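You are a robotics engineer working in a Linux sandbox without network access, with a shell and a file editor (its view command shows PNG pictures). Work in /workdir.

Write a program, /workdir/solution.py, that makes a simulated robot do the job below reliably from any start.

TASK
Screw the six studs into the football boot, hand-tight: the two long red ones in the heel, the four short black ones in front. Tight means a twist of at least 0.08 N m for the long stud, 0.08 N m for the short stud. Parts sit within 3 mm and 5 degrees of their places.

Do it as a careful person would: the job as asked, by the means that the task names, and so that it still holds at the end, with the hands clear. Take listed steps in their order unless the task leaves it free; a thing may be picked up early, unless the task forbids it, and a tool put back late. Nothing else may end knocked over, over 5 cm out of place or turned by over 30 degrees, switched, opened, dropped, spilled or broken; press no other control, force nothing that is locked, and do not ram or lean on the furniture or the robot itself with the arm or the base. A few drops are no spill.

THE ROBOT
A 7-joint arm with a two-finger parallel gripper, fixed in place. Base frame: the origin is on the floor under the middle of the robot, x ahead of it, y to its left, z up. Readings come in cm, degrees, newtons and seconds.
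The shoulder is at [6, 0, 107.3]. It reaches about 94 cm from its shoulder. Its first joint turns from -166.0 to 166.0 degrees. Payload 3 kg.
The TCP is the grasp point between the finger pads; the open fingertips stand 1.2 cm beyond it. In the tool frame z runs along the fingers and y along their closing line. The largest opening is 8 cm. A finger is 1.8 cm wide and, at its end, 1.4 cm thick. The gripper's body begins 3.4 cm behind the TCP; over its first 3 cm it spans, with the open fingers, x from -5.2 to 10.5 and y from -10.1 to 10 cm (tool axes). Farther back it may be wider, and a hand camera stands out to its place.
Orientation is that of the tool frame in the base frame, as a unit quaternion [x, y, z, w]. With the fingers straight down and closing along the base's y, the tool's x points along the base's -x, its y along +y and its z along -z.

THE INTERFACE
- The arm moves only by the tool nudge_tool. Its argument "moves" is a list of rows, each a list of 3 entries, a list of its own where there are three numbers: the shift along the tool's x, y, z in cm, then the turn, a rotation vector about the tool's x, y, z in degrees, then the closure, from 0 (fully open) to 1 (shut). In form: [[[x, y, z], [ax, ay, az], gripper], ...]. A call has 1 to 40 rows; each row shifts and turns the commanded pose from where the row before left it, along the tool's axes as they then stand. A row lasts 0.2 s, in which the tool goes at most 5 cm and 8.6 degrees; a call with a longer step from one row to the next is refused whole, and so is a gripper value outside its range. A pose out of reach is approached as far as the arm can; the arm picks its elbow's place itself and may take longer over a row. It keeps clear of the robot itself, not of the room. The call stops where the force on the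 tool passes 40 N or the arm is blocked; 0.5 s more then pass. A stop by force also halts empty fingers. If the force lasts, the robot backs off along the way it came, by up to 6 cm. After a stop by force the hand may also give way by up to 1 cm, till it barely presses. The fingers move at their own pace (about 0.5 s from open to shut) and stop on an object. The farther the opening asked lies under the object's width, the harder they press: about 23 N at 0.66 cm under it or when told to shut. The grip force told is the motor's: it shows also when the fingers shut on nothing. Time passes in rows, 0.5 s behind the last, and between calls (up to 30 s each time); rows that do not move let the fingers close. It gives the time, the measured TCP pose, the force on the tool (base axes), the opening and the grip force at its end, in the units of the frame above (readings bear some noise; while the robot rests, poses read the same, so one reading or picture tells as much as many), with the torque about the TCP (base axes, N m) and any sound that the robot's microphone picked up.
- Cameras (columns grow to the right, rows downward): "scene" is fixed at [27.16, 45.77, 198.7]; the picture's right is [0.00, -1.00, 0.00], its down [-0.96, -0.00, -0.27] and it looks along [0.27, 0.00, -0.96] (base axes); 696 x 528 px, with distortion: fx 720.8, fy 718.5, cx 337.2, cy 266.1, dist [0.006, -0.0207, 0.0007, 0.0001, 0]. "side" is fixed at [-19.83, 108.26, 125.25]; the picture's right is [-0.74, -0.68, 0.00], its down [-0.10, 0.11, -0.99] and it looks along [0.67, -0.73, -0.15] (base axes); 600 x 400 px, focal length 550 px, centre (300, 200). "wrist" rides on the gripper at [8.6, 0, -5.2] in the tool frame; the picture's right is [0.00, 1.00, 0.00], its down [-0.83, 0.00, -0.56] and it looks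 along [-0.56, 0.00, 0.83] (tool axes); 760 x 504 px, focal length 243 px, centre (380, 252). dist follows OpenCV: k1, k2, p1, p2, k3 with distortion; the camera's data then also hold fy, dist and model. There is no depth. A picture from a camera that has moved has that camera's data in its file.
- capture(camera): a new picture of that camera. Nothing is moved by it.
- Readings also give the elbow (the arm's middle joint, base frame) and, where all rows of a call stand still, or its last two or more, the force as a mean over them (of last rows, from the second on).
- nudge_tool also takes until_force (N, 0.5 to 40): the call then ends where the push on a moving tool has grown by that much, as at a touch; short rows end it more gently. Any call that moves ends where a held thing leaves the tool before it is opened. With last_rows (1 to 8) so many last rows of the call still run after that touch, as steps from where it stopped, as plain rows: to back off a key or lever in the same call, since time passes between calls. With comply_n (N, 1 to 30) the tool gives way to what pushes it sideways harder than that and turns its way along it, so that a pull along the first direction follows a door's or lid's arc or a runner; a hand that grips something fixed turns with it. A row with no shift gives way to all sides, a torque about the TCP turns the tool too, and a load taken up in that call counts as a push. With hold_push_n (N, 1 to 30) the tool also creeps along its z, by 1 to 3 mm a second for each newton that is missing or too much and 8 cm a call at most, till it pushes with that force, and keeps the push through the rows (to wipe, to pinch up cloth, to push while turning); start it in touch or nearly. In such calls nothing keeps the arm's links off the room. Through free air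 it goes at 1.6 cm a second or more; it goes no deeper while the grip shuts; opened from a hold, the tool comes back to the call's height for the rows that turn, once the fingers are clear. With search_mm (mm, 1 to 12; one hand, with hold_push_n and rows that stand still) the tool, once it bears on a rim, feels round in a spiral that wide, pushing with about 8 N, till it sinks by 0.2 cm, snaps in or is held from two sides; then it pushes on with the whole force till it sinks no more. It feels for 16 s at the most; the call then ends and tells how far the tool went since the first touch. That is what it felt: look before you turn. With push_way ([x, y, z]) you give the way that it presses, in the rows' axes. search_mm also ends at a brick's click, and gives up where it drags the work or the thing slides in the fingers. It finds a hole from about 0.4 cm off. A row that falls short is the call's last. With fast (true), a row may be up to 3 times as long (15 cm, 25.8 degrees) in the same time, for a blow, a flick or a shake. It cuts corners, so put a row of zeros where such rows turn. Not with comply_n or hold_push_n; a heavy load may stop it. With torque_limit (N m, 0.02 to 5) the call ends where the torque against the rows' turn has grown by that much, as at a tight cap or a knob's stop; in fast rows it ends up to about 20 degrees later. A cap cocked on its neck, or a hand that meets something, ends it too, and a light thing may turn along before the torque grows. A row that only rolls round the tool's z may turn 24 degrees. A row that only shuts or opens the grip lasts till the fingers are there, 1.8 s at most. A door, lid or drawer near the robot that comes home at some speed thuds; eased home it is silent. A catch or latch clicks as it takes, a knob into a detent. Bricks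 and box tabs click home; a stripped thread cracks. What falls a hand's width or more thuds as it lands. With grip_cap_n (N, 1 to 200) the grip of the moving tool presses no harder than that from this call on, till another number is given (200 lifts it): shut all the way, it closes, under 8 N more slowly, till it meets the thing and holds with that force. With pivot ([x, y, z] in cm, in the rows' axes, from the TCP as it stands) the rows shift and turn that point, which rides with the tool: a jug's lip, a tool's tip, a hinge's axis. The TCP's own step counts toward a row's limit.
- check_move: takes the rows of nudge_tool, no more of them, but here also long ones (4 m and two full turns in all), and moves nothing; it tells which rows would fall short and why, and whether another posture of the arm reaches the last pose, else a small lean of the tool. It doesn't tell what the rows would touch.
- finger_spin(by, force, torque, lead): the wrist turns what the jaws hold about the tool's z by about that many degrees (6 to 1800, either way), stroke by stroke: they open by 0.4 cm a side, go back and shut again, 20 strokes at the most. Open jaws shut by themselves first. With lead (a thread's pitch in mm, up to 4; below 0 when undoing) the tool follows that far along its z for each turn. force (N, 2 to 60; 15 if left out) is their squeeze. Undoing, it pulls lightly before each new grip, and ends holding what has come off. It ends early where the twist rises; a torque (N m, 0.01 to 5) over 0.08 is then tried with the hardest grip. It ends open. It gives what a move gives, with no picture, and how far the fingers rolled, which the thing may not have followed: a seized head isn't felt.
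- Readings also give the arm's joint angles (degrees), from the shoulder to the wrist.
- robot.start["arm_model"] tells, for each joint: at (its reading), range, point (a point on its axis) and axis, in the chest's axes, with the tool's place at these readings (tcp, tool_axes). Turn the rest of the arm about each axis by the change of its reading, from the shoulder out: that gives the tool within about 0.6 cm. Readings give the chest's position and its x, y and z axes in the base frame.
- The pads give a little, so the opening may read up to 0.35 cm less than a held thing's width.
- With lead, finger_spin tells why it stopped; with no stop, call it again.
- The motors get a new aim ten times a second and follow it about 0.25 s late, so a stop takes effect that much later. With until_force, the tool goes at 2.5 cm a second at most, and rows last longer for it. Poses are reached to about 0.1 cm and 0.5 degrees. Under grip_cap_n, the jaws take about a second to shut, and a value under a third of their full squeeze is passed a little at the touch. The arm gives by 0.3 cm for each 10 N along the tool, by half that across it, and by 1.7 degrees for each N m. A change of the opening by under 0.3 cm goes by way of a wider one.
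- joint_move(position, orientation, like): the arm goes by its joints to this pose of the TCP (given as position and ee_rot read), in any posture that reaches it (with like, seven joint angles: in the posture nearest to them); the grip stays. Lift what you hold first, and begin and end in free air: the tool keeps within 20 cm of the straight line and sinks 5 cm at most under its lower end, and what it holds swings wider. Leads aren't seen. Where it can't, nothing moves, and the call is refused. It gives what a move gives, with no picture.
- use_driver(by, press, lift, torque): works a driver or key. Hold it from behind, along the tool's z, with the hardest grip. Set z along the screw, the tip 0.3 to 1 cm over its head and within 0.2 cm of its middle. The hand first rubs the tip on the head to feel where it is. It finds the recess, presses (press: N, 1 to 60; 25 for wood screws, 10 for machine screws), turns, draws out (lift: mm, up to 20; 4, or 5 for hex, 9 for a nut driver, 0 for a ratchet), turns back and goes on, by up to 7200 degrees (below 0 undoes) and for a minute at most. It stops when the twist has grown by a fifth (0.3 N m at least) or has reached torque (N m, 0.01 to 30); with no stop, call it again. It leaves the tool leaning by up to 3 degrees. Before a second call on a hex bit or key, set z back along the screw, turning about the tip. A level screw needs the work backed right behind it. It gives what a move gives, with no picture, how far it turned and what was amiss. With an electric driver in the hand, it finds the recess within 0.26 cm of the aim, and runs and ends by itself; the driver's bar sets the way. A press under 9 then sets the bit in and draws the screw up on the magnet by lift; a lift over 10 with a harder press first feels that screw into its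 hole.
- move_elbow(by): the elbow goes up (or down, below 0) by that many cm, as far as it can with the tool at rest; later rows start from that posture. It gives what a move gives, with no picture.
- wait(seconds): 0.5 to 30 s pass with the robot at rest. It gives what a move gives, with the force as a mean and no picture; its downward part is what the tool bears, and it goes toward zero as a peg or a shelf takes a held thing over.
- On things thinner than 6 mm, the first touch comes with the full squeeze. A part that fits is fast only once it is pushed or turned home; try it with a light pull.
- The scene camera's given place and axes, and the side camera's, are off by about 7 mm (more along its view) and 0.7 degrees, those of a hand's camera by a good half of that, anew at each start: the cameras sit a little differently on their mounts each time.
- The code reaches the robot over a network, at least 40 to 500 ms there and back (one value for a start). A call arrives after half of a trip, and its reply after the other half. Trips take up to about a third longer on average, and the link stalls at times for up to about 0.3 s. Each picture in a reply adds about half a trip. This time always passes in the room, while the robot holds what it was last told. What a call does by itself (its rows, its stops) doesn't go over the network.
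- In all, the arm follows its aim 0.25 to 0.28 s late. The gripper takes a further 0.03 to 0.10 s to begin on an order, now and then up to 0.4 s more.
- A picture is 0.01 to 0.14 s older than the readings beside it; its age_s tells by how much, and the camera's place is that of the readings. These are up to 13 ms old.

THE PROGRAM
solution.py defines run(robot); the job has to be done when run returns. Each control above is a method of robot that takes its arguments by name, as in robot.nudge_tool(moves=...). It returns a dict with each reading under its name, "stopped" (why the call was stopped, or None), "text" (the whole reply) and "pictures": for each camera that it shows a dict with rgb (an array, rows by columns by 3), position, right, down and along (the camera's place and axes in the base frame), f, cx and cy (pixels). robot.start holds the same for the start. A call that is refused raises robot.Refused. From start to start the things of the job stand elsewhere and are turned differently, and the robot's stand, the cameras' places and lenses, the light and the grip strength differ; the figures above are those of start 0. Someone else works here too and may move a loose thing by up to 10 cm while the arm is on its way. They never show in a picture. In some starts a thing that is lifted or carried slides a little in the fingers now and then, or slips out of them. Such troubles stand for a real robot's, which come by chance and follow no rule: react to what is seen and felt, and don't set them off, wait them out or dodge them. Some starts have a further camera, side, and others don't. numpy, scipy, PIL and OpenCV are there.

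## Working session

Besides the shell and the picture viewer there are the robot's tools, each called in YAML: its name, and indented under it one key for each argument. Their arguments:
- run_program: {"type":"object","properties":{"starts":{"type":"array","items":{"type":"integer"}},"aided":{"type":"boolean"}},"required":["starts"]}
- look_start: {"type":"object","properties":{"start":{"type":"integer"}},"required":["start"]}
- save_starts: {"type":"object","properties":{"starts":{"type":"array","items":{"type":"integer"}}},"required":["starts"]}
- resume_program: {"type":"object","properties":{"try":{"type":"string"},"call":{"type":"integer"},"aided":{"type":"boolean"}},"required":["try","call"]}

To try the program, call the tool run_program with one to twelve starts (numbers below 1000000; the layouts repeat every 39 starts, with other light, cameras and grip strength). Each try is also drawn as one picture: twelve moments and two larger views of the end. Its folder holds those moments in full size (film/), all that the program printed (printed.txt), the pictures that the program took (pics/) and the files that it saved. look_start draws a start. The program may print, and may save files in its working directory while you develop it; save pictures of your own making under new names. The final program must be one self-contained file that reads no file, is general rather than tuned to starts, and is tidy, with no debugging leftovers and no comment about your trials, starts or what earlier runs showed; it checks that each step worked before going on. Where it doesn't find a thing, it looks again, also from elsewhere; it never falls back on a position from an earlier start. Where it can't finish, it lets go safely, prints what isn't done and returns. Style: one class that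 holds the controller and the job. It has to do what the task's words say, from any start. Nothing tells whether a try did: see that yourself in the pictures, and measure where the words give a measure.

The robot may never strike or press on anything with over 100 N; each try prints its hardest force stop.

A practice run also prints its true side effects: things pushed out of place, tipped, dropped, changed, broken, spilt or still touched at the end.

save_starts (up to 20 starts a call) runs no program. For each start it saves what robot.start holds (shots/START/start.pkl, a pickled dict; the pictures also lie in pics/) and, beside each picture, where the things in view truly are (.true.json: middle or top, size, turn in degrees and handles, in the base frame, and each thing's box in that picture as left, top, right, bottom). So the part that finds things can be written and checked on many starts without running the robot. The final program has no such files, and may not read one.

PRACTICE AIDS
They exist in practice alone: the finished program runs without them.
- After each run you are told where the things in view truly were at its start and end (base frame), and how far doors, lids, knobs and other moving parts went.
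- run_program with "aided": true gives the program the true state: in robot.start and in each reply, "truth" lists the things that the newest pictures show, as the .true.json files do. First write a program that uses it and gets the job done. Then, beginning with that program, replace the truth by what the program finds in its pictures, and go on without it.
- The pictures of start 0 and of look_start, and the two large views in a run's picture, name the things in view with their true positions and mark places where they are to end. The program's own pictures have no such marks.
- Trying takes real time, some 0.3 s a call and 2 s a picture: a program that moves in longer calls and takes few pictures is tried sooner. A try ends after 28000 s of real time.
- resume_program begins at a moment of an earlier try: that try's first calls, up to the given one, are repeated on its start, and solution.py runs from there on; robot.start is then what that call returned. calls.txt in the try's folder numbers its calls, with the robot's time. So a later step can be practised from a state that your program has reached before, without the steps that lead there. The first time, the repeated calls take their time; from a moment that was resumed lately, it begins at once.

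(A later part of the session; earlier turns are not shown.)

```bash
cd /workdir; sed -n 420,860p src/main.py
```

```text
        spots, pattern = (rings[:, :2] - view.eye[:2]) @ (1, 1j), self.SOCKETS @ (1, 1j)
        best = 0
        for (i, j), (a, b) in itertools.product(itertools.permutations(range(len(spots)), 2),
                                                ((0, 5), (1, 4), (0, 3), (1, 2))):
            scale = (spots[j] - spots[i]) / (pattern[b] - pattern[a])
            if not all(0.6 * abs(scale) < rings[k, 2] < 1.1 * abs(scale) for k in (i, j)):
                continue
            miss = abs((spots[i] + scale * (pattern - pattern[a]))[:, None] - spots) / abs(scale)
            hit = miss.min(1) < 0.4
            if hit.sum() < 5:
                continue
            terms, seen = np.c_[pattern[hit], np.ones(hit.sum())], spots[miss.argmin(1)[hit]]
            scale, shift = np.linalg.lstsq(terms, seen, rcond=None)[0]
            score = hit.sum() - abs(terms @ (scale, shift) - seen).mean() / abs(scale)
            if score > best:
                best = score
                self.origin = view.eye + np.array([shift.real, shift.imag, -1]) / abs(scale)
                self.yaw = np.angle(scale, deg=True)
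                self.sockets = self.on_boot(*self.SOCKETS.T)
                self.card = self.on_boot(100, 5.5), heading(self.yaw + 90)
                self.front = self.on_boot(0, -100), heading(self.yaw - 90)
        return best > 0

    def swing_to(self, place, turn):
        """A move by the joints into the elbow-up posture."""
        like = self.postures(place[None], turn[None])[0][0]
        self.reading = self.robot.joint_move(position=place.tolist(), like=like.tolist(),
                                             orientation=Rotation.from_matrix(turn).as_quat().tolist())

    def leave_start(self, place, turn):
        """Goes to the first pose. An arm behind the camera's mast goes round it, back and inward."""
        shoulder = self.arm.points[0]
        x, y, _ = self.place - shoulder
        for azimuth, radius, height in ((165, 42, 31), (180, 26, 36), (190, 10, 39), (30, 12, 39), (30, 30, 33)):
            try:
                return self.swing_to(place, turn)
            except self.robot.Refused:
                if x > -10:
                    break
                self.glide(shoulder + radius * heading(np.sign(y) * azimuth) + height * UP,
                           attitude(-100 * np.sign(y), 0), step=3.5)
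        self.travel(place, turn)

    def find_boot(self):
        pictures = self.robot.start["pictures"]
        if any(self.match_boot(self.make_view(pictures[name])) for name in ("scene", "wrist")):
            return
        shoulder, height = self.arm.points[0], self.place[2]
        toward = bearing(np.array(pictures["scene"]["along"]))
        for azimuth in np.clip(toward + np.array([-50, 0, 50, 25, -25]), -100, 100):
            try:
                self.swing_to(shoulder + 42 * heading(azimuth) + (height - shoulder[2]) * UP,
                              attitude(azimuth + 180, 0))
            except self.robot.Refused:
                continue
            for name in ("scene", "wrist"):
                if self.match_boot(self.make_view(self.robot.capture(camera=name)["pictures"][name])):
                    return
        raise RuntimeError("the boot was not found")

    def calibrate(self, views):
        """Fits the hand camera's mount and the sockets' places to the rings in all views."""
        seen = []
        for view in views:
            clear = self.past_hand(view)
            for x, y, radius in self.rings(view, self.origin[2]):
                ring = np.array([x, y, self.origin[2]])
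                miss = np.linalg.norm(self.sockets - ring, axis=1)
                rim = np.rint(self.project(view, ring + circle(1.0, 0))).astype(int)
                rim = np.clip(rim, 0, np.array(clear.shape[::-1]) - 1)
                if miss.min() < 2 and 0.6 < radius < 1 and clear[rim[:, 1], rim[:, 0]].all():
                    seen.append((view, miss.argmin(), self.project(view, ring)))
        if np.bincount([k for _, k, _ in seen], minlength=6).min() < 3:
            return False

        def misses(x):
            for view in views:
                self.aim_view(view, x[:6])
            sockets = np.c_[x[7:].reshape(6, 2), np.full(6, x[6])]
            pixels = [self.project(view, sockets[k]) - pixel for view, k, pixel in seen]
            return np.r_[np.ravel(pixels) / 0.2, x[:6] / 0.6]

        x = least_squares(misses, np.r_[self.mount, self.origin[2], self.sockets[:, :2].ravel()],
                          x_scale="jac", loss="soft_l1", f_scale=2).x
        error = np.median(abs(misses(x)))
        self.mount, self.sockets = x[:6], np.c_[x[7:].reshape(6, 2), np.full(6, x[6])]
        self.origin = self.sockets[:2].mean(0)
        self.yaw = bearing(self.sockets[2:4].mean(0) - self.origin)
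        return error < 2

    def measure_boot(self):
        """Looks at the boot from many sides; returns the views."""
        self.leave_start(*self.view_pose(self.on_boot(9, -3), self.yaw - 90, 0, 35))
        views = [self.look_at(9, -3, 0, 0, 0, 26)]
        self.match_boot(views[0])
        for wishes in ([(6, 0, 0, -90, 10, 20), (6, 0, 0, -45, -20, 19), (9, 0, 0, 0, 22, 17),
                        (12, 0, 0, 45, -20, 19), (12, 0, 0, 90, 10, 20)],
                       [(9, 0, 0, 60, 15, 25), (9, 0, 0, 0, -20, 22), (9, 0, 0, -60, 15, 25)]):
            views += [self.look_at(*wish) for wish in wishes]
            if self.calibrate(views):
                return views
        raise RuntimeError("the sockets could not be measured")

    # ------------------------------------------------------------------ the counter

    def map_point(self, column, row, height=0.0):
        return self.on_boot(self.MAP_CORNER[0] + column / self.MAP_SCALE,
                            self.MAP_CORNER[1] + row / self.MAP_SCALE, height - self.SOLE_HEIGHT)

    def colour_layers(self, view):
        """Red, grey, dark grey, wood, and the wood's brightness against its surroundings."""
        light = view.rgb.mean(2) + 6
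        red = ramp(view.redness, 0.5, 0.8)
        grey = ramp(view.blueness, -0.27, -0.13) * (1 - red) * ramp(view.redness, -0.3, -0.15)
        wood = (1 - grey) * (1 - red) * ramp(view.redness, 0, 0.12)
        usual = cv2.blur(wood * light + 0.1, (91, 91)) / cv2.blur(wood + 1e-3, (91, 91))
        contrast = wood * np.clip(np.log(light / usual), -0.25, 0.25)
        return np.dstack([red, grey, grey * ramp(light / usual, 0.95, 0.65), wood, contrast,
                          np.ones_like(red)]).astype(np.float32)

    def survey(self, views):
        """Maps the leaflet, the rack, the free counter and the loose studs."""
        open_views, low_views = [], []
        for view in views:
            layers, mask = self.colour_layers(view), self.past_hand(view)
            open_views.append(layers * mask[..., None])
            for top, yaw, length, width, radius in self.boot_solids():
                x, y = combinations((radius - length, length - radius), (radius - width, width - radius))
                rim = (top + x[:, None] * heading(yaw) + y[:, None] * heading(yaw + 90))[:, None]
                rim = (rim + circle(radius + 0.15, 0)).reshape(-1, 3)
                self.blank_out(mask, view, np.vstack([rim, rim - (top[2] - self.counter) * UP]))
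            low_views.append(layers * mask[..., None])

        def top_view(height):
            corner, total = self.map_point(0, 0, height), 0
            steps = self.map_point(1, 0, height) - corner, self.map_point(0, 1, height) - corner
            for view, layers in zip(views, open_views if height > self.SOLE_HEIGHT else low_views):
                total = total + cv2.warpPerspective(
                    layers, view.matrix @ np.column_stack([*steps, corner - view.eye]), self.MAP_SIZE,
                    flags=cv2.INTER_LINEAR | cv2.WARP_INVERSE_MAP)
            return total

        ground = top_view(0)
        wood = ground[..., 3] > 0.6 * ground[..., 5] + 0.1
        if self.worktop is None:
            self.find_borders(wood, ~wood & (ground[..., 5] > 0.5))
        self.find_rack(top_view(self.RACK[2]))
        self.free_counter = cv2.distanceTransform(np.pad(wood, 1).astype(np.uint8),
                                                  cv2.DIST_L2, 3)[1:-1, 1:-1] / self.MAP_SCALE
        self.find_studs({height: top_view(height) for height in (0.9, 1.4, 1.9, 2.4, self.SOLE_HEIGHT + 1)})

    def border(self, covered, x_from, x_to, y, way):
        """A point and the normal of the line where the wood ends, seen from y along way (1 or -1)."""
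        scale, (x0, y0) = self.MAP_SCALE, self.MAP_CORNER
        first, columns = int((y - y0) * scale), np.arange(int((x_from - x0) * scale), int((x_to - x0) * scale))
        solid = cv2.erode(covered[first::way, columns].astype(np.uint8), np.ones((int(3 * scale), 1)), anchor=(0, 0))
        solid[-1] = 1
        rows, half = first + way * solid.argmax(0), len(columns) // 2
        slope = np.clip(np.median(rows[-half:] - rows[:half]) / (len(columns) - half), -0.4, 0.4)
        return (self.map_point(0, np.percentile(rows - slope * columns, 30)),
                way * heading(self.yaw + 90 + np.degrees(np.arctan(slope))))

    def find_borders(self, wood, covered):
        """The counter's outline and front edge, and the right end of the leaflet's foot."""
        patches = cv2.morphologyEx(wood.astype(np.uint8), cv2.MORPH_OPEN, np.ones((11, 11)))
        if not patches.any():
            raise RuntimeError("the counter was not found")
        self.worktop = cv2.fillConvexPoly(np.zeros(wood.shape, np.float32), cv2.convexHull(cv2.findNonZero(patches)), 1)
        self.front = self.border(covered, -20, 30, -13, -1)
        foot, back = self.border(covered, -21, -6, -3, 1)
        line, end = foot + np.arange(0, 130, 0.5)[:, None] * np.cross(back, UP), 0
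        for depth in (5, 10):
            offsets = (line + depth * back - self.map_point(0, 0)) * self.MAP_SCALE
            column, row = (offsets @ heading(np.array([self.yaw, self.yaw + 90])).T).T.astype(np.float32)
            bare = cv2.remap(wood.astype(np.float32), column[None], row[None], cv2.INTER_NEAREST)[0]
            runs = np.r_[np.convolve(bare, np.ones(8), "valid") > 7.5, True]
            end = max(end, runs.argmax() + 4)
        self.card = line[end], back

    def find_rack(self, layers):
        """The rack is a bar of wood that is lighter than the wood around it."""
        contrast = layers[..., 4] / np.maximum(layers[..., 5], 1)
        length, width, height = self.RACK
        reach = int((length + 2) * self.MAP_SCALE)
        rows, columns = np.mgrid[-reach:reach + 1, -reach:reach + 1] / self.MAP_SCALE
        best = -np.inf
        for angle in np.arange(-40, 40.1, 1.0):
            c, s, _ = heading(angle)
            outside = np.maximum(abs(columns * c + rows * s) - length, abs(rows * c - columns * s) - width)
            edges = ((abs(outside) < 0.8) * -np.sign(outside)).astype(np.float32)
            score = cv2.filter2D(contrast, -1, edges, borderType=cv2.BORDER_CONSTANT)
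            _, peak, _, (column, row) = cv2.minMaxLoc(score)
            if peak > best:
                best = peak
                self.rack = self.map_point(column, row, height), self.yaw + angle, length + 0.1, width + 0.05, 0.1

    def find_studs(self, levels):
        """A stud is a spot of its colour that all views put at the same place."""
        distance = np.hypot(*np.mgrid[-10:11, -10:11]) / self.MAP_SCALE
        spots = []
        for height, layers in levels.items():
            core, whole, around = (cv2.filter2D(layers, -1, (inside / inside.sum()).astype(np.float32))
                                   for inside in (distance < 0.7, distance < 1.0,
                                                  (distance > 1.4) & (distance < 2.0)))
            enough = ramp(core[..., 5], 0.6, 1.6) * self.worktop
            core, whole, around = (a / np.maximum(a[..., 5:], 0.2) for a in (core, whole, around))
            stripe = np.max([np.minimum(np.roll(core[..., 1], step, (0, 1)), np.roll(core[..., 1], -step, (0, 1)))
                             for step in np.array([[0, 10], [7, 7], [10, 0], [7, -7]])], 0)
            scores = {True: (whole[..., 0] * 1.3 - around[..., 0]) * enough,
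                      False: (core[..., 1] - np.maximum(0.8 * around[..., 1], stripe) - whole[..., 0])
                      * ramp(whole[..., 2], 0.05, 0.25) * enough}
            for long, score in scores.items():
                peaks = (score > 0.42) & (score >= cv2.dilate(score, np.ones((9, 9))))
                spots += [Record(middle=self.map_point(column, row, height), long=long,
                                 score=score[row, column]) for row, column in zip(*np.nonzero(peaks))]
        self.studs, found = [], []
        fitted = [Record(middle=self.sockets[k], long=k < 2) for k in self.standing]
        for spot in sorted(spots, key=lambda spot: -spot.score):
            borne = spot.middle[2] < self.origin[2] or self.gap(spot.middle - 1.5 * UP) < 0
            apart = all(np.linalg.norm((spot.middle - other.middle)[:2])
                        > (3.0 if spot.long == other.long and spot.score < 0.7 else 1.6)
                        for other in fitted + found)
            if borne and apart and self.gap(spot.middle) > 0.2:
                found.append(spot)
        self.studs = found

    def look_around(self, thorough=False):
        """Views of the sole and the counter around the boot; thorough ones also from elsewhere."""
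        wishes = [(27, -6, -10, 20, 12, 27), (9, -9, -10, 0, 15, 27), (-11, -5, -10, -20, 12, 27),
                  (9, 0, -3, 0, 30, 24)]
        if thorough:
            wishes += [(-8, 4, -10, -80, 10, 28), (9, 5, -10, 0, 35, 36), (27, 4, -10, 80, 10, 28)]
        views = []
        for wish in wishes:
            try:
                views.append(self.look_at(*wish))
            except RuntimeError as trouble:
                print("A view is left out:", trouble)
        return views

    # ------------------------------------------------------------------ the pose of a stud

    def stud_points(self, long):
        top = self.BODY_TOP[long]
        return np.vstack([circle(0.28, -self.SHANK), circle(0.28, 0),
                          circle(self.FLANGE_RADIUS, 0), circle(self.FLANGE_RADIUS, self.FLANGE),
                          circle(0.915, self.FLANGE, 6), circle(0.915, top, 6),
                          circle(0.53, top), circle(0.53, top + 0.27), circle(0.35, top + self.CAP)])

    def stud_middle(self, long):
        return UP * (self.BODY_TOP[long] + 0.15) / 2

    def close_up(self, view, middle):
        """The view as a camera turned toward middle would have it, at a fixed scale."""
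        size, along = self.CROP, unit(middle - view.eye)
        right = unit(np.cross(view.axes[1], along))
        focal = self.CROP_SCALE * np.linalg.norm(middle - view.eye)
        matrix = (np.array([[focal, 0, (size - 1) / 2], [0, focal, (size - 1) / 2], [0, 0, 1]])
                  @ np.array([right, np.cross(along, right), along]))
        warp = matrix @ np.linalg.inv(view.matrix)
        zoom = focal / view.lens[0, 0]
        layers = np.dstack([view.rgb, view.redness, view.blueness, self.past_hand(view)])
        if zoom < 0.8:
            layers = cv2.GaussianBlur(layers, (0, 0), 0.4 / zoom)
        layers = cv2.warpPerspective(layers, warp, (size, size))
        rgb, redness, blueness = layers[..., :3], layers[..., 3], layers[..., 4]
        clear = (layers[..., 5:] > 0.9).astype(np.float32)
        radius = np.hypot(*(np.mgrid[:size, :size] - (size - 1) / 2)) / self.CROP_SCALE
        rim = clear[..., 0] * (radius > 1.65)
        if rim.sum() < 50:
            raise RuntimeError("the stud is out of sight")
        light = rgb.mean(2) + 1
        usual = np.percentile(light[rim > 0], 60)
        red = ramp(redness, 0.5, 0.85)
        tint = min(np.percentile(blueness[rim > 0], 35), -0.25)
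        stud = np.maximum(red, ramp(blueness / tint, 0.85, 0.3))
        _, patches = cv2.connectedComponents(((stud > 0.5) & (red < 0.5) & (light > usual)).astype(np.uint8))
        pale = (patches > 0) & np.isin(patches, patches[radius > 1.9])
        clear[cv2.dilate(pale.astype(np.uint8), np.ones((4, 4))) > 0] = 0
        rgb = rgb * np.minimum(1, 1.05 * usual / light)[..., None] / (0.6 * usual)
        core = (stud > 0.8) & (radius < 1.2) & (clear[..., 0] > 0)
        body = np.percentile(rgb.mean(2)[core], 35) if core.any() else 0.6
        metal = stud * (1 - red) * ramp(rgb.mean(2) - body, 0.15, 0.85)
        kinds = np.dstack([stud, red, metal]).astype(np.float32)
        return Record(eye=view.eye, matrix=matrix, rgb=rgb.astype(np.float32), kinds=kinds, clear=clear,
                      body=body, radius=radius, clutter=self.fill_in(kinds, rim * clear[..., 0], 4),
                      blur=max(0.7, 0.75 * zoom))

    @staticmethod
    def fill_in(image, known, sigma):
        known = known.astype(np.float32) + 1e-5
        return (cv2.GaussianBlur(image * known[..., None], (0, 0), sigma)
                / cv2.GaussianBlur(known, (0, 0), sigma)[..., None])

    def draw_stud(self, crop, stud, middle, turn):
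        """Labels: 0 nothing, 1 shank, 2 cap, 3 and 4 flange, 5 the hexagon's top, 6 to 11 its sides."""
        seat = middle - turn @ self.stud_middle(stud.long)
        eye, top = (crop.eye - seat) @ turn, self.BODY_TOP[stud.long]
        pixels = self.project(crop, stud.points @ turn.T + seat)
        pixels = np.rint(((pixels + 0.5) * self.SUBPIXELS - 0.5) * 16).astype(np.int32)
        sides = np.flatnonzero(heading(np.arange(30.0, 360, 60)) @ eye > 0.8)
        parts = [[(pixels[:36], 1)],
                 [(pixels[36:72], 3), (pixels[54:72] if eye[2] > 0.1 else pixels[36:54], 4)],
                 [(pixels[[72 + k, 72 + (k + 1) % 6, 78 + k, 78 + (k + 1) % 6]], 6 + int(k)) for k in sides]
                 + [(pixels[78:84], 5)] * bool(eye[2] > top),
                 [(pixels[84:], 2)]]
        nearest = np.searchsorted([0, self.FLANGE, top], eye[2])
        labels = np.zeros((self.CROP * self.SUBPIXELS,) * 2, np.uint8)
        for i in sorted(range(4), key=lambda i: -abs(i - nearest)):
            for outline, label in parts[i]:
                cv2.fillConvexPoly(labels, cv2.convexHull(outline), label, 8, 4)
        return labels

    def paint(self, crop, labels, palette):
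        image = cv2.resize(np.take(palette, labels, 0), (self.CROP,) * 2, interpolation=cv2.INTER_AREA)
        return cv2.GaussianBlur(image, (0, 0), crop.blur)

    def fit_colours(self, crop, stud, labels):
        """The colours of the drawn faces, and the background, that explain the close-up best.
        On a black stud only the shank and the cap may be bright."""
        cover = self.paint(crop, labels, np.eye(12, dtype=np.float32))
        behind = self.fill_in(crop.rgb, cv2.erode((cover[..., 0] > 0.97) * crop.clear[..., 0], np.ones((2, 2))), 2)
        faces = (cover[..., 1:] * crop.clear).reshape(-1, 11)
        rest = ((crop.rgb - cover[..., :1] * behind) * crop.clear).reshape(-1, 3)
        body = faces[:, 2:].sum(1) ** 2
        plain = body @ rest / (body.sum() + 1e-3)
        palette = np.zeros((12, 4), np.float32)
        palette[0, 3] = 1
        palette[1:, :3] = plain + np.linalg.solve(faces.T @ faces + 0.5 * np.eye(11),
                                                  faces.T @ (rest - faces.sum(1)[:, None] * plain))
        if not stud.long:
            light = palette[1:, :3].mean(1) - crop.body
            palette[1:, :3] += (light.clip([0.15, 0.5] + [-0.5] * 9, [2, 2] + [0.25] * 9) - light)[:, None]
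        return palette, behind

    def mismatch(self, crops, stud, middle, turn, colours=None):
        """Differences between the close-ups and the drawn stud: in kinds of colour alone, or,
        with colours (one entry for each close-up; None fits them anew), in the pictures too."""
        kinds = np.zeros((12, 4), np.float32)
        kinds[0, 3], kinds[1:, 0], kinds[3:, 1] = 1, 1, stud.long
        kinds[1:3, 2] = (0.4, 0.7) if stud.long else (0.65, 0.9)
        parts = []
        for i, crop in enumerate(crops):
            labels = self.draw_stud(crop, stud, middle, turn)
            drawn = self.paint(crop, labels, kinds)
            parts.append(0.35 * (drawn[..., :3] + drawn[..., 3:] * crop.clutter - crop.kinds) * crop.clear)
            if colours:
                palette, behind = colours[i] or self.fit_colours(crop, stud, labels)
                drawn = self.paint(crop, labels, palette)
                miss = (drawn[..., :3] + drawn[..., 3:] * behind - crop.rgb) * crop.clear
                parts.append(miss / np.sqrt(1 + 4 * miss ** 2))
        return np.ravel(parts)

    def refine(self, crops, stud, middle, turn, steps, exact=True, rounds=3, stiffness=0.0):
        """Improves a pose by multiples of steps (rows of shift and rotation vector);
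        stiffness ties it to the pose given. Returns the cost and the pose."""
        def pose(x):
            return middle + x @ steps[:, :3], rotation(x @ steps[:, 3:]) @ turn

        def misses(x):
            return np.r_[self.mismatch(crops, stud, *pose(x), colours), stiffness * x]

        x, colours = np.zeros(len(steps)), None
        for _ in range(rounds):
            if exact:
                colours = [self.fit_colours(crop, stud, self.draw_stud(crop, stud, *pose(x))) for crop in crops]
            now = misses(x)
            cost = now @ now
            slopes = np.array([misses(x + d) - misses(x - d) for d in np.eye(len(x))]) / 2
            normal = slopes @ slopes.T
            normal += (0.01 * np.trace(normal) / len(x) + 1e-6) * np.eye(len(x))
            step, start = -np.linalg.solve(normal, slopes @ now), x
            for factor in (0.5, 1, 2, 4):
                trial = np.sum(misses(start + factor * step) ** 2)
                if trial < cost:
                    x, cost = start + factor * step, trial
            if abs(x - start).max() < 0.15:
                break
        return cost, *pose(x)

    def polish(self, crops, stud, middle, turn, upright):
        """Finds how the hexagon is turned, and refines the pose on the pictures' own colours."""
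        for _ in range(2):
            spins = [turn @ rotation(angle * UP) for angle in np.arange(-30, 30, 7.5)]
            turn = min(spins, key=lambda t: np.sum(self.mismatch(crops, stud, middle, t, [None] * len(crops)) ** 2))
            steps = np.diag([0.04] * 3 + [3.0] * 3)[[0, 1, 2, 5] if upright else slice(6)]
            cost, middle, turn = self.refine(crops, stud, middle, turn, steps)
        return cost, middle, turn

    def likeness(self, crop, stud):
        """How well the stud's colour fills its drawn outline and stands out from the rest."""
        inside = self.paint(crop, self.draw_stud(crop, stud, stud.middle, stud.turn),
                            (np.arange(12) > 2).astype(np.float32)) * crop.clear[..., 0]
        colour = crop.kinds[..., 1] if stud.long else crop.kinds[..., 0] - crop.kinds[..., 1]
        around = (crop.radius > 1.5) * (crop.radius < 1.9) * crop.clear[..., 0]
        return ((colour * inside).sum() / (inside.sum() + 5)
                - 0.7 * (colour * around).sum() / (around.sum() + 5))

    def fit_pose(self, views, stud):
        """Sets the stud's pose from views of it, trying all ways in which it may rest."""
        stud.points, middle = self.stud_points(stud.long), stud.middle
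        for _ in range(3):
            normal, target = 0.02 * np.eye(3), 0.02 * middle
            for crop in (self.close_up(view, middle) for view in views):
                own = (crop.kinds - crop.clutter)[..., int(stud.long)]
                m = cv2.moments((np.maximum(own, 0) * crop.clear[..., 0] * (crop.radius < 1.7) + 1e-6).astype(np.float32))
                ray = unit(np.linalg.solve(crop.matrix, [m["m10"], m["m01"], m["m00"]]))
                across = np.eye(3) - np.outer(ray, ray)
                normal, target = normal + across, target + across @ crop.eye
            middle = np.linalg.solve(normal, target)
        if np.linalg.norm(middle - stud.middle) > 3:
            raise RuntimeError("the stud is not where it was")
        crops = [self.close_up(view, middle) for view in views]
        turns = [Rotation.from_euler("ZY", (azimuth, tilt), degrees=True).as_matrix()
                 for tilt, count in ((36, 10), (68, 12), (100, 18), (126, 12), (152, 8), (180, 1))
                 for azimuth in np.arange(count) * 360 / count]
        seeds = []
        for turn in sorted(turns, key=lambda t: np.sum(self.mismatch(crops, stud, middle, t) ** 2)):
            if len(seeds) < 4 and all(turn[:, 2] @ seed[:, 2] < 0.7 for seed in seeds):
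                seeds.append(turn)
        shifts = 0.06 * np.eye(6)[:3]
        rough = [self.refine(crops, stud, middle, np.eye(3), shifts, exact=False, rounds=4)]
        rough += [self.refine(crops, stud, middle, turn, np.vstack([shifts, np.c_[np.zeros((2, 3)), 5 * turn.T[:2]]]),
                              exact=False, rounds=4) for turn in seeds]
        best = self.polish(crops, stud, *rough[0][1:], upright=True)
        best, least = (0.88 * best[0], *best[1:]), min(fit[0] for fit in rough)
        for cost, middle, turn in rough[1:]:
            if cost < 1.5 * least and turn[2, 2] < 0.98:
                best = min(best, self.polish(crops, stud, middle, turn, upright=False), key=lambda fit: fit[0])
        _, stud.middle, stud.turn = best
        if min(self.likeness(crop, stud) for crop in crops) < 0.3:
            raise RuntimeError("the stud is not where it was")

    def inspect(self, stud):
        """Looks at a stud closely from two sides and finds its pose."""
        yaw, tilt, distance = combinations(np.arange(0, 360, 15), (-24, -12, 0, 12, 24), (6.5, 9, 12, 15))
        turns = attitude(yaw, tilt)
        places = stud.middle - turns[:, :, 2] * distance[:, None]
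        eyes = places + turns @ (8.6, 0, -5.2)
        sights = unit(eyes - stud.middle)
        line = stud.middle + sights[:, None] * np.array([1.5, 3, 5, 7, 9, 11, 13])[:, None]
```

```bash
cd /workdir; sed -n 860,1300p src/main.py
```

```text
        line = stud.middle + sights[:, None] * np.array([1.5, 3, 5, 7, 9, 11, 13])[:, None]
        wish = (distance / 4 + 3 * ramp(self.gap(line, stud).min(1), 1.3, 0.5)
                + abs(np.degrees(np.arccos(sights[:, 2])) - 38) / 20)
        wish[self.gap(line, stud).min(1) < 0.3] = np.inf
        views = []
        for _ in range(2):
            cost = wish + self.rate(places, turns, self.width)
            best = cost.argmin()
            if not np.isfinite(cost[best]):
                raise RuntimeError("the stud cannot be seen from close by")
            self.travel(places[best], turns[best])
            views.append(self.look())
            wish = wish + 8 * ramp(np.degrees(np.arccos(np.clip(sights @ sights[best], -1, 1))), 55, 0)
        self.fit_pose(views, stud)
        return views

    # ------------------------------------------------------------------ picking up and setting down

    def pad_reach(self, lean):
        """How far a pad extends from its middle along a stud that it holds at that lean."""
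        return abs(heading(lean)[..., :2]) @ self.PAD_HALF[::-1]

    def grip_place(self, seat, axis, turn, lean, start):
        """The TCP for pads that begin at start along the axis of a stud."""
        return seat + axis * np.asarray(start + self.pad_reach(lean))[..., None] - self.PAD_MIDDLE * turn[..., 2]

    def failures(self, stud):
        return [grip for grip in self.failed_grips if np.linalg.norm(grip[0] - stud.middle) < 1]

    def plan_grip(self, stud, socket):
        """Chooses how to take a stud: best on the hexagon so that it can go straight in, else so
        that it can be propped up for another grip, else anyhow."""
        axis = stud.turn[:, 2]
        seat = stud.middle - stud.turn @ self.stud_middle(stud.long)
        flats = stud.turn[:, :2] @ heading(np.arange(0.0, 180, 60))[:, :2].T
        square = bearing(flats[:, 0]) + 30 if axis[2] > 0.97 else bearing(axis)
        along_boot = self.yaw + np.add(*combinations((0, 90, 180, 270), (-5, 0, 5)))
        yaw, tilt, on_hexagon, lift, aside = combinations(
            np.r_[square + np.arange(0, 360, 15), along_boot], np.r_[-37:-26:3.5, -22.5:46:7.5],
            (1, 0), np.arange(0, 0.8, 0.15), (0, -0.4, 0.4))
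        turns = attitude(yaw, tilt)
        local = axis @ turns
        skew = np.degrees(np.arcsin(abs(local[:, 1]).clip(0, 1)))
        lean = np.degrees(np.arctan2(local[:, 0], -local[:, 2]))
        along = unit(axis - local[:, 1:2] * turns[:, :, 1])
        places = self.grip_place(seat, along, turns, lean, np.where(on_hexagon, self.PAD_OVER_SEAT, -0.2))
        held_at = seat + along * np.where(on_hexagon, self.BODY_TOP[stud.long] - 0.15, 0.09)[:, None]
        askew = skew > 20
        places[askew], held_at[askew] = stud.middle - self.PAD_MIDDLE * turns[askew, :, 2], stud.middle
        places += turns[:, :, 1] * np.sum((stud.middle - places) * turns[:, :, 1], 1, keepdims=True)
        places += lift[:, None] * UP + aside[:, None] * heading(yaw)
        inside = np.einsum("ni,nij->nj", held_at - places, turns)[:, ::2] - (0, self.PAD_MIDDLE)
        bite = (self.PAD_HALF - abs(inside)).min(1)
        off_flat = np.degrees(np.arccos(abs(turns[:, :, 1] @ flats).max(1).clip(0, 1)))
        leans = np.arange(-50, 51, 10)
        can_enter = np.array([self.sweep(socket, t) is not None for t in leans])
        direct = ((on_hexagon > 0) & (skew < 12) & (abs(lean) < 52) & (aside == 0)
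                  & (np.interp(lean, leans, can_enter) > 0.99))
        can_prop = ~askew & (lean < self.PROPPED_TILT + 47) & (lean > -self.PROPPED_TILT - 35)
        cost = np.where(direct, abs(lean) / 25 + off_flat / 15,
                        np.where(can_prop, 6 + 2 * on_hexagon, 12 + 2 * on_hexagon + np.maximum(abs(lean) - 125, 0) / 10))
        cost += np.minimum(skew, 110 - skew) / 8 + 3 * ramp(bite, 0.4, 0.05) + abs(tilt) / 60 + lift + 4 * abs(aside)
        cost[(bite < 0.08) | (askew & (on_hexagon > 0))] = np.inf
        best = Record(cost=np.inf)
        order = [i for i in cost.argsort() if np.isfinite(cost[i])]
        for batch in (np.array(order[i:i + 150]) for i in range(0, len(order), 150)):
            if cost[batch[0]] > best.cost:
                break
            for play, risk, extra in ((1.2, 0, 0), (0.65, 0, 1.2), (0.65, 0.35, 6)):
                for wide in set(askew[batch]):
                    some, opening = batch[askew[batch] == wide], play + (2.5 if wide else 1.9)
                    if cost[some[0]] + extra > best.cost:
                        continue
                    total = cost[some] + extra + self.rate(places[some], turns[some], opening, stud,
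                                                           -self.APPROACH * turns[some, :, 2], risk)
                    for place, turn in self.failures(stud):
                        total[np.linalg.norm(turn_between(turn, turns[some]), axis=1) < 20] += 3
                    if total.min() < best.cost:
                        i = some[total.argmin()]
                        best = Record(cost=total.min(), place=places[i], turn=turns[i], opening=opening,
                                      direct=direct[i], askew=askew[i])
        return best

    def widen_trench(self, stud):
        """If the stud lies between the boot and the rack, draws the rack a little away from it."""
        top, yaw, length, width, _ = self.rack
        along, across = heading(yaw), heading(yaw + 90)
        x, y = (stud.middle - top) @ along, (stud.middle - top) @ across
        offset, tilt, dip = combinations((-11, -8, -5.5, -3.5, 3.5, 5.5, 8, 11), (-30, -33.5, -37), (0.5, 0.8))
        turns = attitude(yaw - 90, tilt)
        tips = (top + (x + offset)[:, None] * along - dip[:, None] * UP
                + (width + 0.25 - dip * np.tan(np.radians(tilt)))[:, None] * across)
        places, back = tips - turns @ (0.9, 0, 1.2), -self.APPROACH * turns[:, :, 2]
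        cost = self.rate(places, turns, 0, approach=back, risk=0.35) + abs(offset) / 5 - 3 * dip
        cost[abs(x + offset) > length] = np.inf
        if self.rack_shifts > 1 or abs(x) > length + 2 or not 0 < y - width < 2.2 or np.isinf(cost.min()):
            return False
        best = cost.argmin()
        self.set_fingers(0)
        self.travel(places[best] + back[best], turns[best])
        self.settle(places[best] + back[best], turns[best], within=0.15)
        self.glide(places[best], turns[best], step=0.3, until_force=3)
        self.rack_shifts += 1
        self.glide(self.place - 2.0 * across, step=0.2, until_force=12)
        self.glide(self.place + 0.5 * across + 0.5 * UP)
        return True

    def pick_up(self, stud, views, socket):
        """Takes an inspected stud; tells whether it is held so that it can go into the socket."""
        grip, planned = self.plan_grip(stud, socket), stud.middle
        if (grip.cost > 30 or len(self.failures(stud)) > 2) and self.widen_trench(stud):
            raise RuntimeError("the rack had to be shifted to make room")
        if np.isinf(grip.cost):
            raise RuntimeError("there is no room to take the stud")
        self.failed_grips[-1] = planned, grip.turn
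        back = -self.APPROACH * grip.turn[:, 2]
        self.set_fingers(grip.opening)
        self.travel(grip.place + back, grip.turn)
        crops = [self.close_up(view, planned) for view in views + [self.look()]]
        if crops[2].clear[crops[2].radius < 1].mean() > 0.5 and self.likeness(crops[2], stud) < 0.25:
            raise RuntimeError("the stud is not where it was")
        _, stud.middle, stud.turn = self.polish(crops, stud, planned, stud.turn, stud.turn[2, 2] > 0.9999)
        if np.linalg.norm(stud.middle - planned) > 0.4:
            raise RuntimeError("the stud is not where it was")
        off_propped = self.PROPPED_TILT - np.degrees(np.arccos(stud.turn[2, 2].clip(-1, 1)))
        if abs(off_propped) < 8:
            stud.turn = rotation(off_propped * unit(np.cross(UP, stud.turn[:, 2]))) @ stud.turn
        place = grip.place + (stud.middle - planned) * (1, 1, 0.5)
        self.settle(place + back, grip.turn, within=0.15)
        if not self.glide(place, grip.turn, step=0.4, until_force=5):
            self.settle(place, grip.turn, within=0.12)
        elif np.linalg.norm(self.place - place) > 0.25:
            raise RuntimeError("something is in the fingers' way")
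        opening = self.set_fingers(0)
        self.studs = [other for other in self.studs if other is not stud]
        if not 1.3 < opening < 2.9:
            raise RuntimeError("the fingers did not get the stud")
        middle, turn = (stud.middle - self.place) @ self.turn, self.turn.T @ stud.turn
        if not grip.askew:
            axis = unit(turn[:, 2] * (1, 0, 1))
            turn = np.column_stack([(0, 1, 0), np.cross(axis, (0, 1, 0)), axis])
        stud.middle, stud.turn = middle * (1, 0, 1), turn
        self.held = stud
        if self.glide(self.place + 2.5 * UP, step=0.5, until_force=15):
            raise RuntimeError("the stud does not come free")
        self.failed_grips.pop()
        return grip.direct and opening < 1.88

    def free_spots(self):
        """Places on the counter with room around them, and how crowded or far each one is."""
        rows, columns = 5 * np.array(np.nonzero(self.free_counter[::5, ::5] > 2.5))
        spots = self.map_point(columns, rows)
        cost = (2 * ramp(self.gap(spots + 9 * UP), 9, 3) + 2 * ramp(self.free_counter[rows, columns], 7, 2.5)
                + 6 * ramp(np.linalg.norm((spots - self.arm.points[0])[:, :2], axis=1), 68, 84)
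                + np.linalg.norm(spots - self.place, axis=1) / 60)
        chosen, clear = [], self.gap(spots + 3 * UP) > 2.9
        while clear.any() and len(chosen) < 14:
            chosen.append(np.where(clear, cost, np.inf).argmin())
            clear &= np.linalg.norm(spots - spots[chosen[-1]], axis=1) > 3.5
        if not chosen:
            raise RuntimeError("there is no free counter")
        return spots[chosen], cost[chosen]

    def plan_set_down(self):
        """The pose that puts the held stud on the counter: propped up if the hand can tilt
        enough for that, else lying, and pointing where the next grip has room."""
        stud, (spots, crowding), tilts = self.held, self.free_spots(), np.arange(-30, 46, 3.0)
        slants = np.degrees(np.arccos((attitude(0, tilts) @ stud.turn[:, 2])[:, 2].clip(-1, 1)))
        outcome = np.minimum(abs(slants - self.PROPPED_TILT) / 2, 6 + abs(slants - 97) / 8) + abs(tilts) / 40
        spot, yaw, choice = combinations(np.arange(len(spots)), np.arange(0, 360, 20), outcome.argsort()[[0, 1, 2, 4, 7]])
        spot, choice = spot.astype(int), choice.astype(int)
        turns = attitude(yaw, tilts[choice])
        points = stud.middle + (stud.points - self.stud_middle(stud.long)) @ stud.turn.T
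        places = spots[spot] - (turns @ stud.middle) * (1, 1, 0)
        places[:, 2] -= (points @ turns[:, 2].T).min(0)
        cost = (crowding[spot] + outcome[choice]
                + self.rate(places + 0.45 * UP, turns, 3.0, approach=np.tile(2 * UP, (len(spot), 1))))
        if not np.isfinite(cost.min()):
            raise RuntimeError("there is no room to set the stud down")
        good = np.flatnonzero(cost < cost.min() + 10)
        pointing, next_grips = bearing(turns[good] @ stud.turn[:, 2]), [np.full(len(good), 10)]
        for next_turns in (attitude(pointing, -22), attitude(pointing + 180, 30)):
            next_grips.append(self.rate(spots[spot[good]] + 2.3 * UP, next_turns, 3.0,
                                        approach=-self.APPROACH * next_turns[:, :, 2]))
        best = good[(cost[good] + np.min(next_grips, 0)).argmin()]
        return places[best], turns[best]

    def set_down(self):
        stud, (place, turn) = self.held, self.plan_set_down()
        self.travel(place + 2 * UP, turn)
        self.glide(place + 1.0 * UP, turn, step=0.3, until_force=3)
        self.glide(place - 0.5 * UP, turn, step=0.08, until_force=2.5)
        stud.middle = self.place + self.turn @ stud.middle
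        self.set_fingers(self.reading["opening"] + 1.2)
        self.studs.insert(0, stud)
        self.glide(self.place - self.APPROACH * turn[:, 2], step=0.8)

    # ------------------------------------------------------------------ screwing in

    def socket_pose(self, socket, yaw, lean, height):
        """The pose that holds a stud whose seat is that high over the socket."""
        turn = attitude(yaw, lean)
        return self.grip_place(self.sockets[socket] + height * UP, UP, turn, lean, self.PAD_OVER_SEAT), turn

    def sweep(self, socket, lean):
        """The longest clockwise stroke possible over a socket at that lean: first yaw and span."""
        yaws = np.arange(360.0, 0, -10)
        places, turns = self.socket_pose(socket, yaws, lean, 0.1)
        held, self.held = self.held, None
        free = np.isfinite(self.rate(places, turns, self.STROKE_OPENING, approach=np.tile(2 * UP, (len(yaws), 1))))
        self.held = held
        joints = self.postures(places, turns)[0]
        onward = free & np.roll(free, -1) & (abs(np.roll(joints, -1, 0) - joints).max(1) < 25)
        spans = [np.r_[np.roll(onward, -i), False].argmin() for i in range(len(yaws))]
        first = int(np.argmax(spans))
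        return (yaws[first], 10 * spans[first]) if spans[first] > 1 else None

    def caught(self):
        """Whether the thread's mouth holds the shank from two sides; centres the hand if so."""
        start, side, stops = self.place + 0.03 * UP, self.turn[:, 1], []
        for way in (1, -1):
            if not self.glide(start + 0.4 * way * side, step=0.05, until_force=3.5):
                self.glide(start)
                return False
            stops.append(self.place)
        return np.linalg.norm(stops[0] - stops[1]) < 0.3

    def feel_for_thread(self):
        """Slides the shank in a widening spiral until the thread's mouth holds it."""
        if self.caught():
            return True
        angles = np.sqrt(np.arange(1, 71) / 70) * 1080
        spiral = self.place + heading(angles) * (angles / 1080 * 0.7)[:, None]
        for part in np.split(spiral, [20, 45]):
            self.glide(part[0], step=0.1, until_force=3)
            if self.follow(part, [self.turn] * len(part), until_force=3) and self.caught():
                return True
        return False

    def start_thread(self, socket):
        """Sets the held stud's shank into the socket and gives it a first turn."""
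        stud = self.held
        shank_end = stud.middle - stud.turn @ (self.stud_middle(stud.long) + self.SHANK * UP)
        for error in (0, 6, -6):
            lean = np.degrees(np.arctan2(stud.turn[0, 2], -stud.turn[2, 2])) + error
            stroke = self.sweep(socket, lean)
            if stroke is None:
                continue
            turn = attitude(stroke[0], lean)
            place = self.sockets[socket] - turn @ shank_end
            self.travel(place + 1.5 * UP, turn)
            self.settle(place + 1.0 * UP, turn)
            if self.glide(place - 0.7 * UP, turn, step=0.1, until_force=3) and self.feel_for_thread():
                self.glide(self.place - 0.5 * UP, step=0.06, until_force=3)
                self.sockets[socket, :2] = (self.place + self.turn @ shank_end)[:2]
                self.standing[socket] = Record(height=self.SHANK + 0.05, flat=None)
                self.stroke(socket, min(stroke[1], 180))
                return
            self.glide(self.place + 1.5 * UP, step=0.5)
        raise RuntimeError("the thread was not found")

    def turn_about(self, socket, angle, push=0.0, step=23.5, **options):
        """Turns the hand clockwise about the socket; tells whether a guard ended that."""
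        hole, upright = self.sockets[socket], self.turn[2, 2] < -0.9995
        count = int(abs(angle) / (step if upright else min(step, 8.3))) + 1
        if upright:
            shift = ((hole - self.place) * (1, 1, 0) - push * UP) @ self.turn
            return self.nudge([(shift, STILL)] + [(STILL, angle / count * UP)] * count, **options)
        spins = rotation(-angle * np.arange(1, count + 1)[:, None] / count * UP)
        return self.follow(hole + spins @ (self.place - hole) - push * UP, spins @ self.turn, **options)

    def centre_socket(self, socket):
        """Shut fingers show where the stud stands along their closing line."""
        line = unit(self.turn[:, 1] * (1, 1, 0))
        self.sockets[socket] += 0.8 * line * (line @ (self.place - self.sockets[socket]))

    def stroke(self, socket, angle):
        """Turns the gripped stud and lets go of it; tells whether it was tight. A rise of
        the twist counts only if a slow turn after it meets the full torque too."""
        stud, start = self.standing[socket], bearing(self.turn[:, 1])
        self.centre_socket(socket)
        for way, push, step in ((angle, 0.08, 23.5), (16, 0, 1.0)):
            missing = max(self.TIGHT_TORQUE - self.reading["moment"][2], 0.05)
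            tight = self.turn_about(socket, way, push, step, torque_limit=missing)
            if not tight:
                break
            self.nudge([(STILL, STILL)] * 3)
        self.centre_socket(socket)
        end = bearing(self.turn[:, 1])
        stud.height -= (angle / 2 + wrap(start - end - angle / 2)) / 360 * self.PITCH
        stud.flat = end + 90 + 30 * (self.reading["opening"] > 1.72)
        self.set_fingers(self.STROKE_OPENING)
        return tight

    def best_stroke(self, socket):
        """The lean, first yaw and span of the strokes that suit a socket best."""
        strokes = [(lean, *stroke) for lean in (0, -10, 10, -17, 17, -24, 24, -31, 31)
                   if (stroke := self.sweep(socket, lean)) and stroke[1] >= 70]
        if not strokes:
            raise RuntimeError("there is no room to turn the stud")
        return max(strokes, key=lambda stroke: stroke[2] - 1.5 * abs(stroke[0]))

    def tighten(self, socket):
        """Turns the standing stud in, stroke by stroke, until the wrist feels it tight."""
        stud, (lean, first, span) = self.standing[socket], self.best_stroke(socket)
        for _ in range(60):
            late = (first - stud.flat + 3) % 60 - 3
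            place, turn = self.socket_pose(socket, first - late, lean, max(stud.height, 0))
            if (abs(np.degrees(np.arcsin(self.turn[2, 0])) - lean) < 2
                    and np.linalg.norm((self.place - self.sockets[socket])) < 2.7):
                self.turn_about(socket, late - ((first - bearing(self.turn[:, 1]) - 60) % 360 - 30))
            else:
                self.glide(self.place + 2 * UP, step=0.8)
                self.travel(place + 2 * UP, turn)
                self.settle(place + 2 * UP, turn)
                if self.glide(place, turn, step=0.4, until_force=5):
                    raise RuntimeError("something is in the fingers' way")
            self.settle(place, turn)
            opening = self.set_fingers(0)
            if opening < 1.3 or stud.height > 1 or stud.height < -0.3:
                raise RuntimeError("the stud does not go in")
            if opening > 1.88:
                stud.height = max(stud.height, 0) + 0.15
                self.set_fingers(self.STROKE_OPENING)
            elif self.stroke(socket, span - late):
                return
        raise RuntimeError("the stud does not get tight")

    def height_seen(self, socket):
        """How far the seat of the stud under the hand is seen to stand over the sole."""
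        long = socket < 2
        stud = Record(long=long, points=self.stud_points(long))
        middle = self.sockets[socket] + self.stud_middle(long)
        crops = [self.close_up(self.look(), middle)]
        steps = np.array([np.r_[0.04 * UP, STILL], np.r_[STILL, 3 * UP]])
        _, stud.middle, stud.turn = min(
            (self.refine(crops, stud, middle + height * UP, rotation(spin * UP), steps)
             for height, spin in zip(*combinations((0, 0.25, 0.5), (0, 20, 40)))), key=lambda fit: fit[0])
        return stud.middle[2] - middle[2] if self.likeness(crops[0], stud) > 0.3 else np.inf

    # ------------------------------------------------------------------ the job

    def fetch(self, socket):
        """Starts a stud in the socket, or brings one into a better pose for that."""
        studs = [stud for stud in self.studs if stud.long == (socket < 2)]
        if not studs:
            raise RuntimeError("no stud of that kind is in sight")
        stud = min(studs, key=lambda stud: len(self.failures(stud)) - 2 * (stud.middle[2] > self.origin[2]))
        self.set_fingers(6.0)
        self.failed_grips.append((stud.middle, np.eye(3)))
        views = self.inspect(stud)
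        offsets = stud.middle - self.stud_middle(stud.long) - self.sockets
        k = int(np.linalg.norm(offsets, axis=1).argmin())
        if stud.long == (k < 2) and stud.turn[2, 2] > 0.98 and np.all(abs(offsets[k]) < (0.35, 0.35, 0.9)):
            self.standing[k] = Record(height=offsets[k, 2], flat=bearing(stud.turn[:, 0]) + 90)
            self.studs = [other for other in self.studs if other is not stud]
            self.set_fingers(self.STROKE_OPENING)
        elif self.pick_up(stud, views, socket):
            self.start_thread(socket)
        else:
            self.set_down()

    def finish(self, socket):
        """Tightens the socket's stud, and checks that it is down on the sole."""
        self.tighten(socket)
        self.glide(self.place + 2.5 * UP, step=0.8)
        if min(self.standing[socket].height, self.height_seen(socket)) > 0.15:
            raise RuntimeError("the stud binds before it is down on the sole")
        self.done.add(socket)
        print(f"The {self.SOCKET_NAMES[socket]} stud is in and tight.")

    def let_go(self):
        """Frees the hand without dropping anything, and draws it back."""
        if self.held and not self.glide(self.place + 2 * UP, step=0.3, until_force=8):
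            try:
                return self.set_down()
            except RuntimeError:
                if self.held:
                    self.glide(self.place + (self.counter - self.place[2]) * UP, step=0.3, until_force=3)
        if not self.width and self.reading["opening"] > 0.9:
            self.set_fingers(self.reading["opening"] + 1.1)
        self.glide(self.place - 2.5 * self.turn[:, 2], step=0.8)
        self.set_fingers(self.STROKE_OPENING)

    def recover(self, thorough):
        """Finds out anew where the studs are that are not yet tight."""
        self.let_go()
        views = self.look_around(thorough)
        self.standing = {k: self.standing[k] for k in self.done}
        self.survey(views)

    def work(self):
        self.find_boot()
        self.survey(self.measure_boot() + self.look_around())
        troubled = False
        for socket in [*range(6)] * 2:
            setbacks = 0
            for _ in range(14):
                if socket in self.done or setbacks > 3:
                    break
                try:
                    if troubled:
                        self.recover(thorough=setbacks > 1)
                    troubled = False
                    (self.finish if socket in self.standing else self.fetch)(socket)
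                except (RuntimeError, self.robot.Refused) as trouble:
                    print(f"At the {self.SOCKET_NAMES[socket]} socket:", trouble)
                    troubled, setbacks = True, setbacks + 1
        if troubled:
            self.let_go()

    def run(self):
        try:
            self.work()
            self.travel(*self.view_pose(self.on_boot(9, -3), self.yaw - 90, 0, 26))
        except (RuntimeError, self.robot.Refused) as trouble:
            print("Stopped:", trouble)
        missing = [name for k, name in enumerate(self.SOCKET_NAMES) if k not in self.done]
        print("Not done: " + ", ".join(missing) + "." if missing else "All six studs are in and tight.")


def run(robot):
    StudFitter(robot).run()
```

```bash
cd /workdir; ls runs | tail -30; cat dev/lg.sh; cat dev/dbg.py; cat dev/drop.py; cat runs/019_start5/printed.txt | tail -60
```

```text
013_start37
013_start49
013_start6
014_start10
014_start16
014_start17
014_start38
015_start10
016_start10
017_start13
017_start16
017_start17
017_start25
017_start28
017_start3
017_start30
017_start33
017_start34
017_start36
017_start37
017_start38
018_start36
019_start11
019_start14
019_start36
019_start4
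019_start5
019_start7
019_start8
019_start9
#!/bin/bash
# lg.sh run from to : high-level log between call numbers ; with 4th arg also the calls
awk -v a=$2 -v b=$3 -v all=$4 '{ if (match($0,/^   #[0-9]+/)) { n=substr($0,5,RLENGTH-4)+0; if (all && n>=a && n<=b) print } else if (n>=a && n<=b) print }' runs/$1/log.txt | grep -vE '^< (fetch|finish|let_go|set_down|recover|feel)|^> (fetch|finish|feel)|^! (fetch|finish)' | sed -E "s/'//g; s/nudge //; s/ cpu[0-9.]+//; s/None //; s/, /,/g; s/stopped in row/@/; s/the force on the tool changed by as much as was asked.*/F/; s/the torque grew.*/T/" | cut -c1-${W:-170}


# ======================= development wrapper =======================
import sys, pickle, traceback, time
class Spy:
    def __init__(s, r):
        s.r = r; s.Refused = r.Refused; s.start = r.start; s.n = 0; s.clock = 0
    def __getattr__(s, name):
        f = getattr(s.r, name)
        def g(**k):
            s.n += 1
            try: o = f(**k)
            except s.Refused as e:
                print(f'   #{s.n} {name} REFUSED {str(e)[:150]}'); raise
            if name == 'capture':
                if 'truth' in o: s.truth = o['truth']
                return o
            s.clock = o.get('clock', 0)
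            R = Rotation.from_quat(o['ee_rot']).as_matrix()
            opt = {a[:5]: round(float(b), 2) for a, b in k.items() if a not in ('moves', 'grip_cap_n', 'position', 'like', 'orientation')}
            print(f"   #{s.n} t{s.clock:.0f} {name[:5]} r{len(k.get('moves', []))} {opt or ''} p{np.round(o['position'], 2).tolist()} y{wrap(bearing(R[:, 1]) + 90):.0f} l{np.degrees(np.arcsin(R[2, 0])):.1f} F{o['ft_force']} M{o['moment'][2]} o{o['opening']} q3 {o['joint angles'][2]:.0f} q7 {o['joint angles'][6]:.0f}",
                  (o['stopped'] or '')[:110], ('SOUND ' + str(o['sound'])) if o.get('sound') else '')
            return o
        return g
def show(x):
    if isinstance(x, Record):
        d = x.__dict__
        if 'middle' in d:
            t = f" tilt{np.degrees(np.arccos(np.clip(d['turn'][2, 2], -1, 1))):.0f} az{bearing(d['turn'][:, 2]):.0f} hex{wrap(bearing(d['turn'][:, 0]), 60):.0f}" if 'turn' in d else f" s{d.get('score', 0):.2f}"
            return f"<{'L' if d.get('long') else 'S'} {np.round(d['middle'], 2).tolist()}{t}>"
        if 'rgb' in d: return '<view>'
        return str({k: (f"y{wrap(bearing(v[:, 1]) + 90):.0f} l{np.degrees(np.arcsin(v[2, 0])):.0f}" if k == 'turn' else show(v)) for k, v in d.items()})
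    if isinstance(x, (list, tuple)): return '[' + ','.join(show(v) for v in x[:8]) + ']'
    if isinstance(x, (np.ndarray, float, np.floating)): return str(np.round(x, 2).tolist())[:60]
    return str(x)
def traced(name):
    f = getattr(StudFitter, name)
    def g(self, *a, **k):
        t0 = time.process_time()
        if name in LOUD: print(f'> {name} {show(a)} #{self.robot.n}')
        if name == 'feel_for_thread': self.look()
        if name in ('fit_pose', 'survey'):
            state = {k: v for k, v in self.__dict__.items() if k != 'robot'}
            state['reading'] = {k: v for k, v in self.reading.items() if k != 'pictures'}
            pickle.dump((state, [slim(v) for v in a[0]], a[1:]), open(f'x{self.robot.n:04d}_{name}.pkl', 'wb'))
        try: o = f(self, *a, **k)
        except RuntimeError as e:
            print(f'! {name} {e}'); raise
        extra = ''
        if name == 'survey': extra = show(self.studs) + ' rack ' + show(self.rack[:2]) + ' card ' + show((self.card[0] - self.origin) @ self.card[1])
        if name == 'calibrate': extra = show(self.mount) + show(self.origin) + show(self.yaw)
        if name == 'fit_pose': extra = show(a[1])
        if name == 'pick_up': extra = show(self.held.middle) + ' axis ' + show(self.held.turn[:, 2])
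        if name in ('tighten', 'start_thread'): extra = show(self.standing[a[0]]) + show(self.sockets[a[0]])
        print(f'< {name} {show(o)} {extra} cpu{time.process_time() - t0:.1f}')
        return o
    setattr(StudFitter, name, g)
def slim(v):
    d = dict(v.__dict__); d['rgb'] = d['rgb'].astype(np.uint8); d.pop('redness'); d.pop('blueness'); return d
LOUD = 'fetch finish pick_up set_down start_thread tighten let_go recover feel_for_thread'.split()
for _n in LOUD + 'widen_trench calibrate survey fit_pose plan_grip caught height_seen best_stroke plan_set_down'.split():
    if hasattr(StudFitter, _n): traced(_n)
_look = StudFitter.look
def look(self):
    v = _look(self)
    who = sys._getframe(1).f_code.co_name
    if who not in ('look_at', 'measure_boot', 'inspect'):
        state = dict(held=self.held, studs=self.studs, sockets=self.sockets, origin=self.origin, yaw=self.yaw)
        pickle.dump((state, slim(v)), open(f'x{self.robot.n:04d}_{who}.pkl', 'wb'))
    return v
StudFitter.look = look
def run(robot):
    keep = sys.stdout
    sys.stdout = open('log.txt', 'w', buffering=1)
    spy = Spy(robot); F = StudFitter(spy)
    try:
        DEV(F) if 'DEV' in globals() else F.run()
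    except Exception:
        traceback.print_exc(file=sys.stdout); keep.write(traceback.format_exc()[-500:])
    sys.stdout = keep
    print('done', sorted(F.done), 'calls', spy.n, 'clock', spy.clock)

# drops studs on the way to the socket
_follow = StudFitter.follow
_rng = np.random.default_rng(int(time.time() * 1000) % 2**31)
_todo = set(_rng.choice(6, 2, replace=False).tolist()) | {5}
def follow(self, places, turns, **options):
    f = sys._getframe(1)
    if self.held and f.f_code.co_name == 'travel' and f.f_back.f_code.co_name == 'start_thread' and f.f_back.f_locals['socket'] in _todo:
        _todo.discard(f.f_back.f_locals['socket'])
        y = np.array([(p - self.origin) @ heading(self.yaw + 90) for p in places])
        k = int(np.argmax(y > _rng.uniform(-9.5, -3))) + 1 if _rng.random() < 0.7 else int(_rng.integers(1, len(places) + 1))
        _follow(self, places[:k], turns[:k])
        d = self.place + self.turn @ self.held.middle - self.origin
        print('DROP at', np.round([d @ heading(self.yaw), d @ heading(self.yaw + 90), d[2] + self.SOLE_HEIGHT], 1))
        self.set_fingers(2.6); self.set_fingers(0)
        raise RuntimeError('dropped on purpose')
    return _follow(self, places, turns, **options)
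StudFitter.follow = follow
 > 1)
    ~~~~~~~~~~~~^^^^^^^^^^^^^^^^^^^^^^^
  File "solution.py", line 1328, in g
    try: o = f(self, *a, **k)
             ~^^^^^^^^^^^^^^^
  File "solution.py", line 1249, in recover
    self.survey(views)
    ~~~~~~~~~~~^^^^^^^
  File "solution.py", line 1328, in g
    try: o = f(self, *a, **k)
             ~^^^^^^^^^^^^^^^
  File "solution.py", line 563, in survey
    wood = ground[..., 3] > 0.6 * ground[..., 5] + 0.1
           ~~~~~~^^^^^^^^
TypeError: 'int' object is not subscriptable
done [0, 2, 3, 4] calls 461 clock 872.6
```

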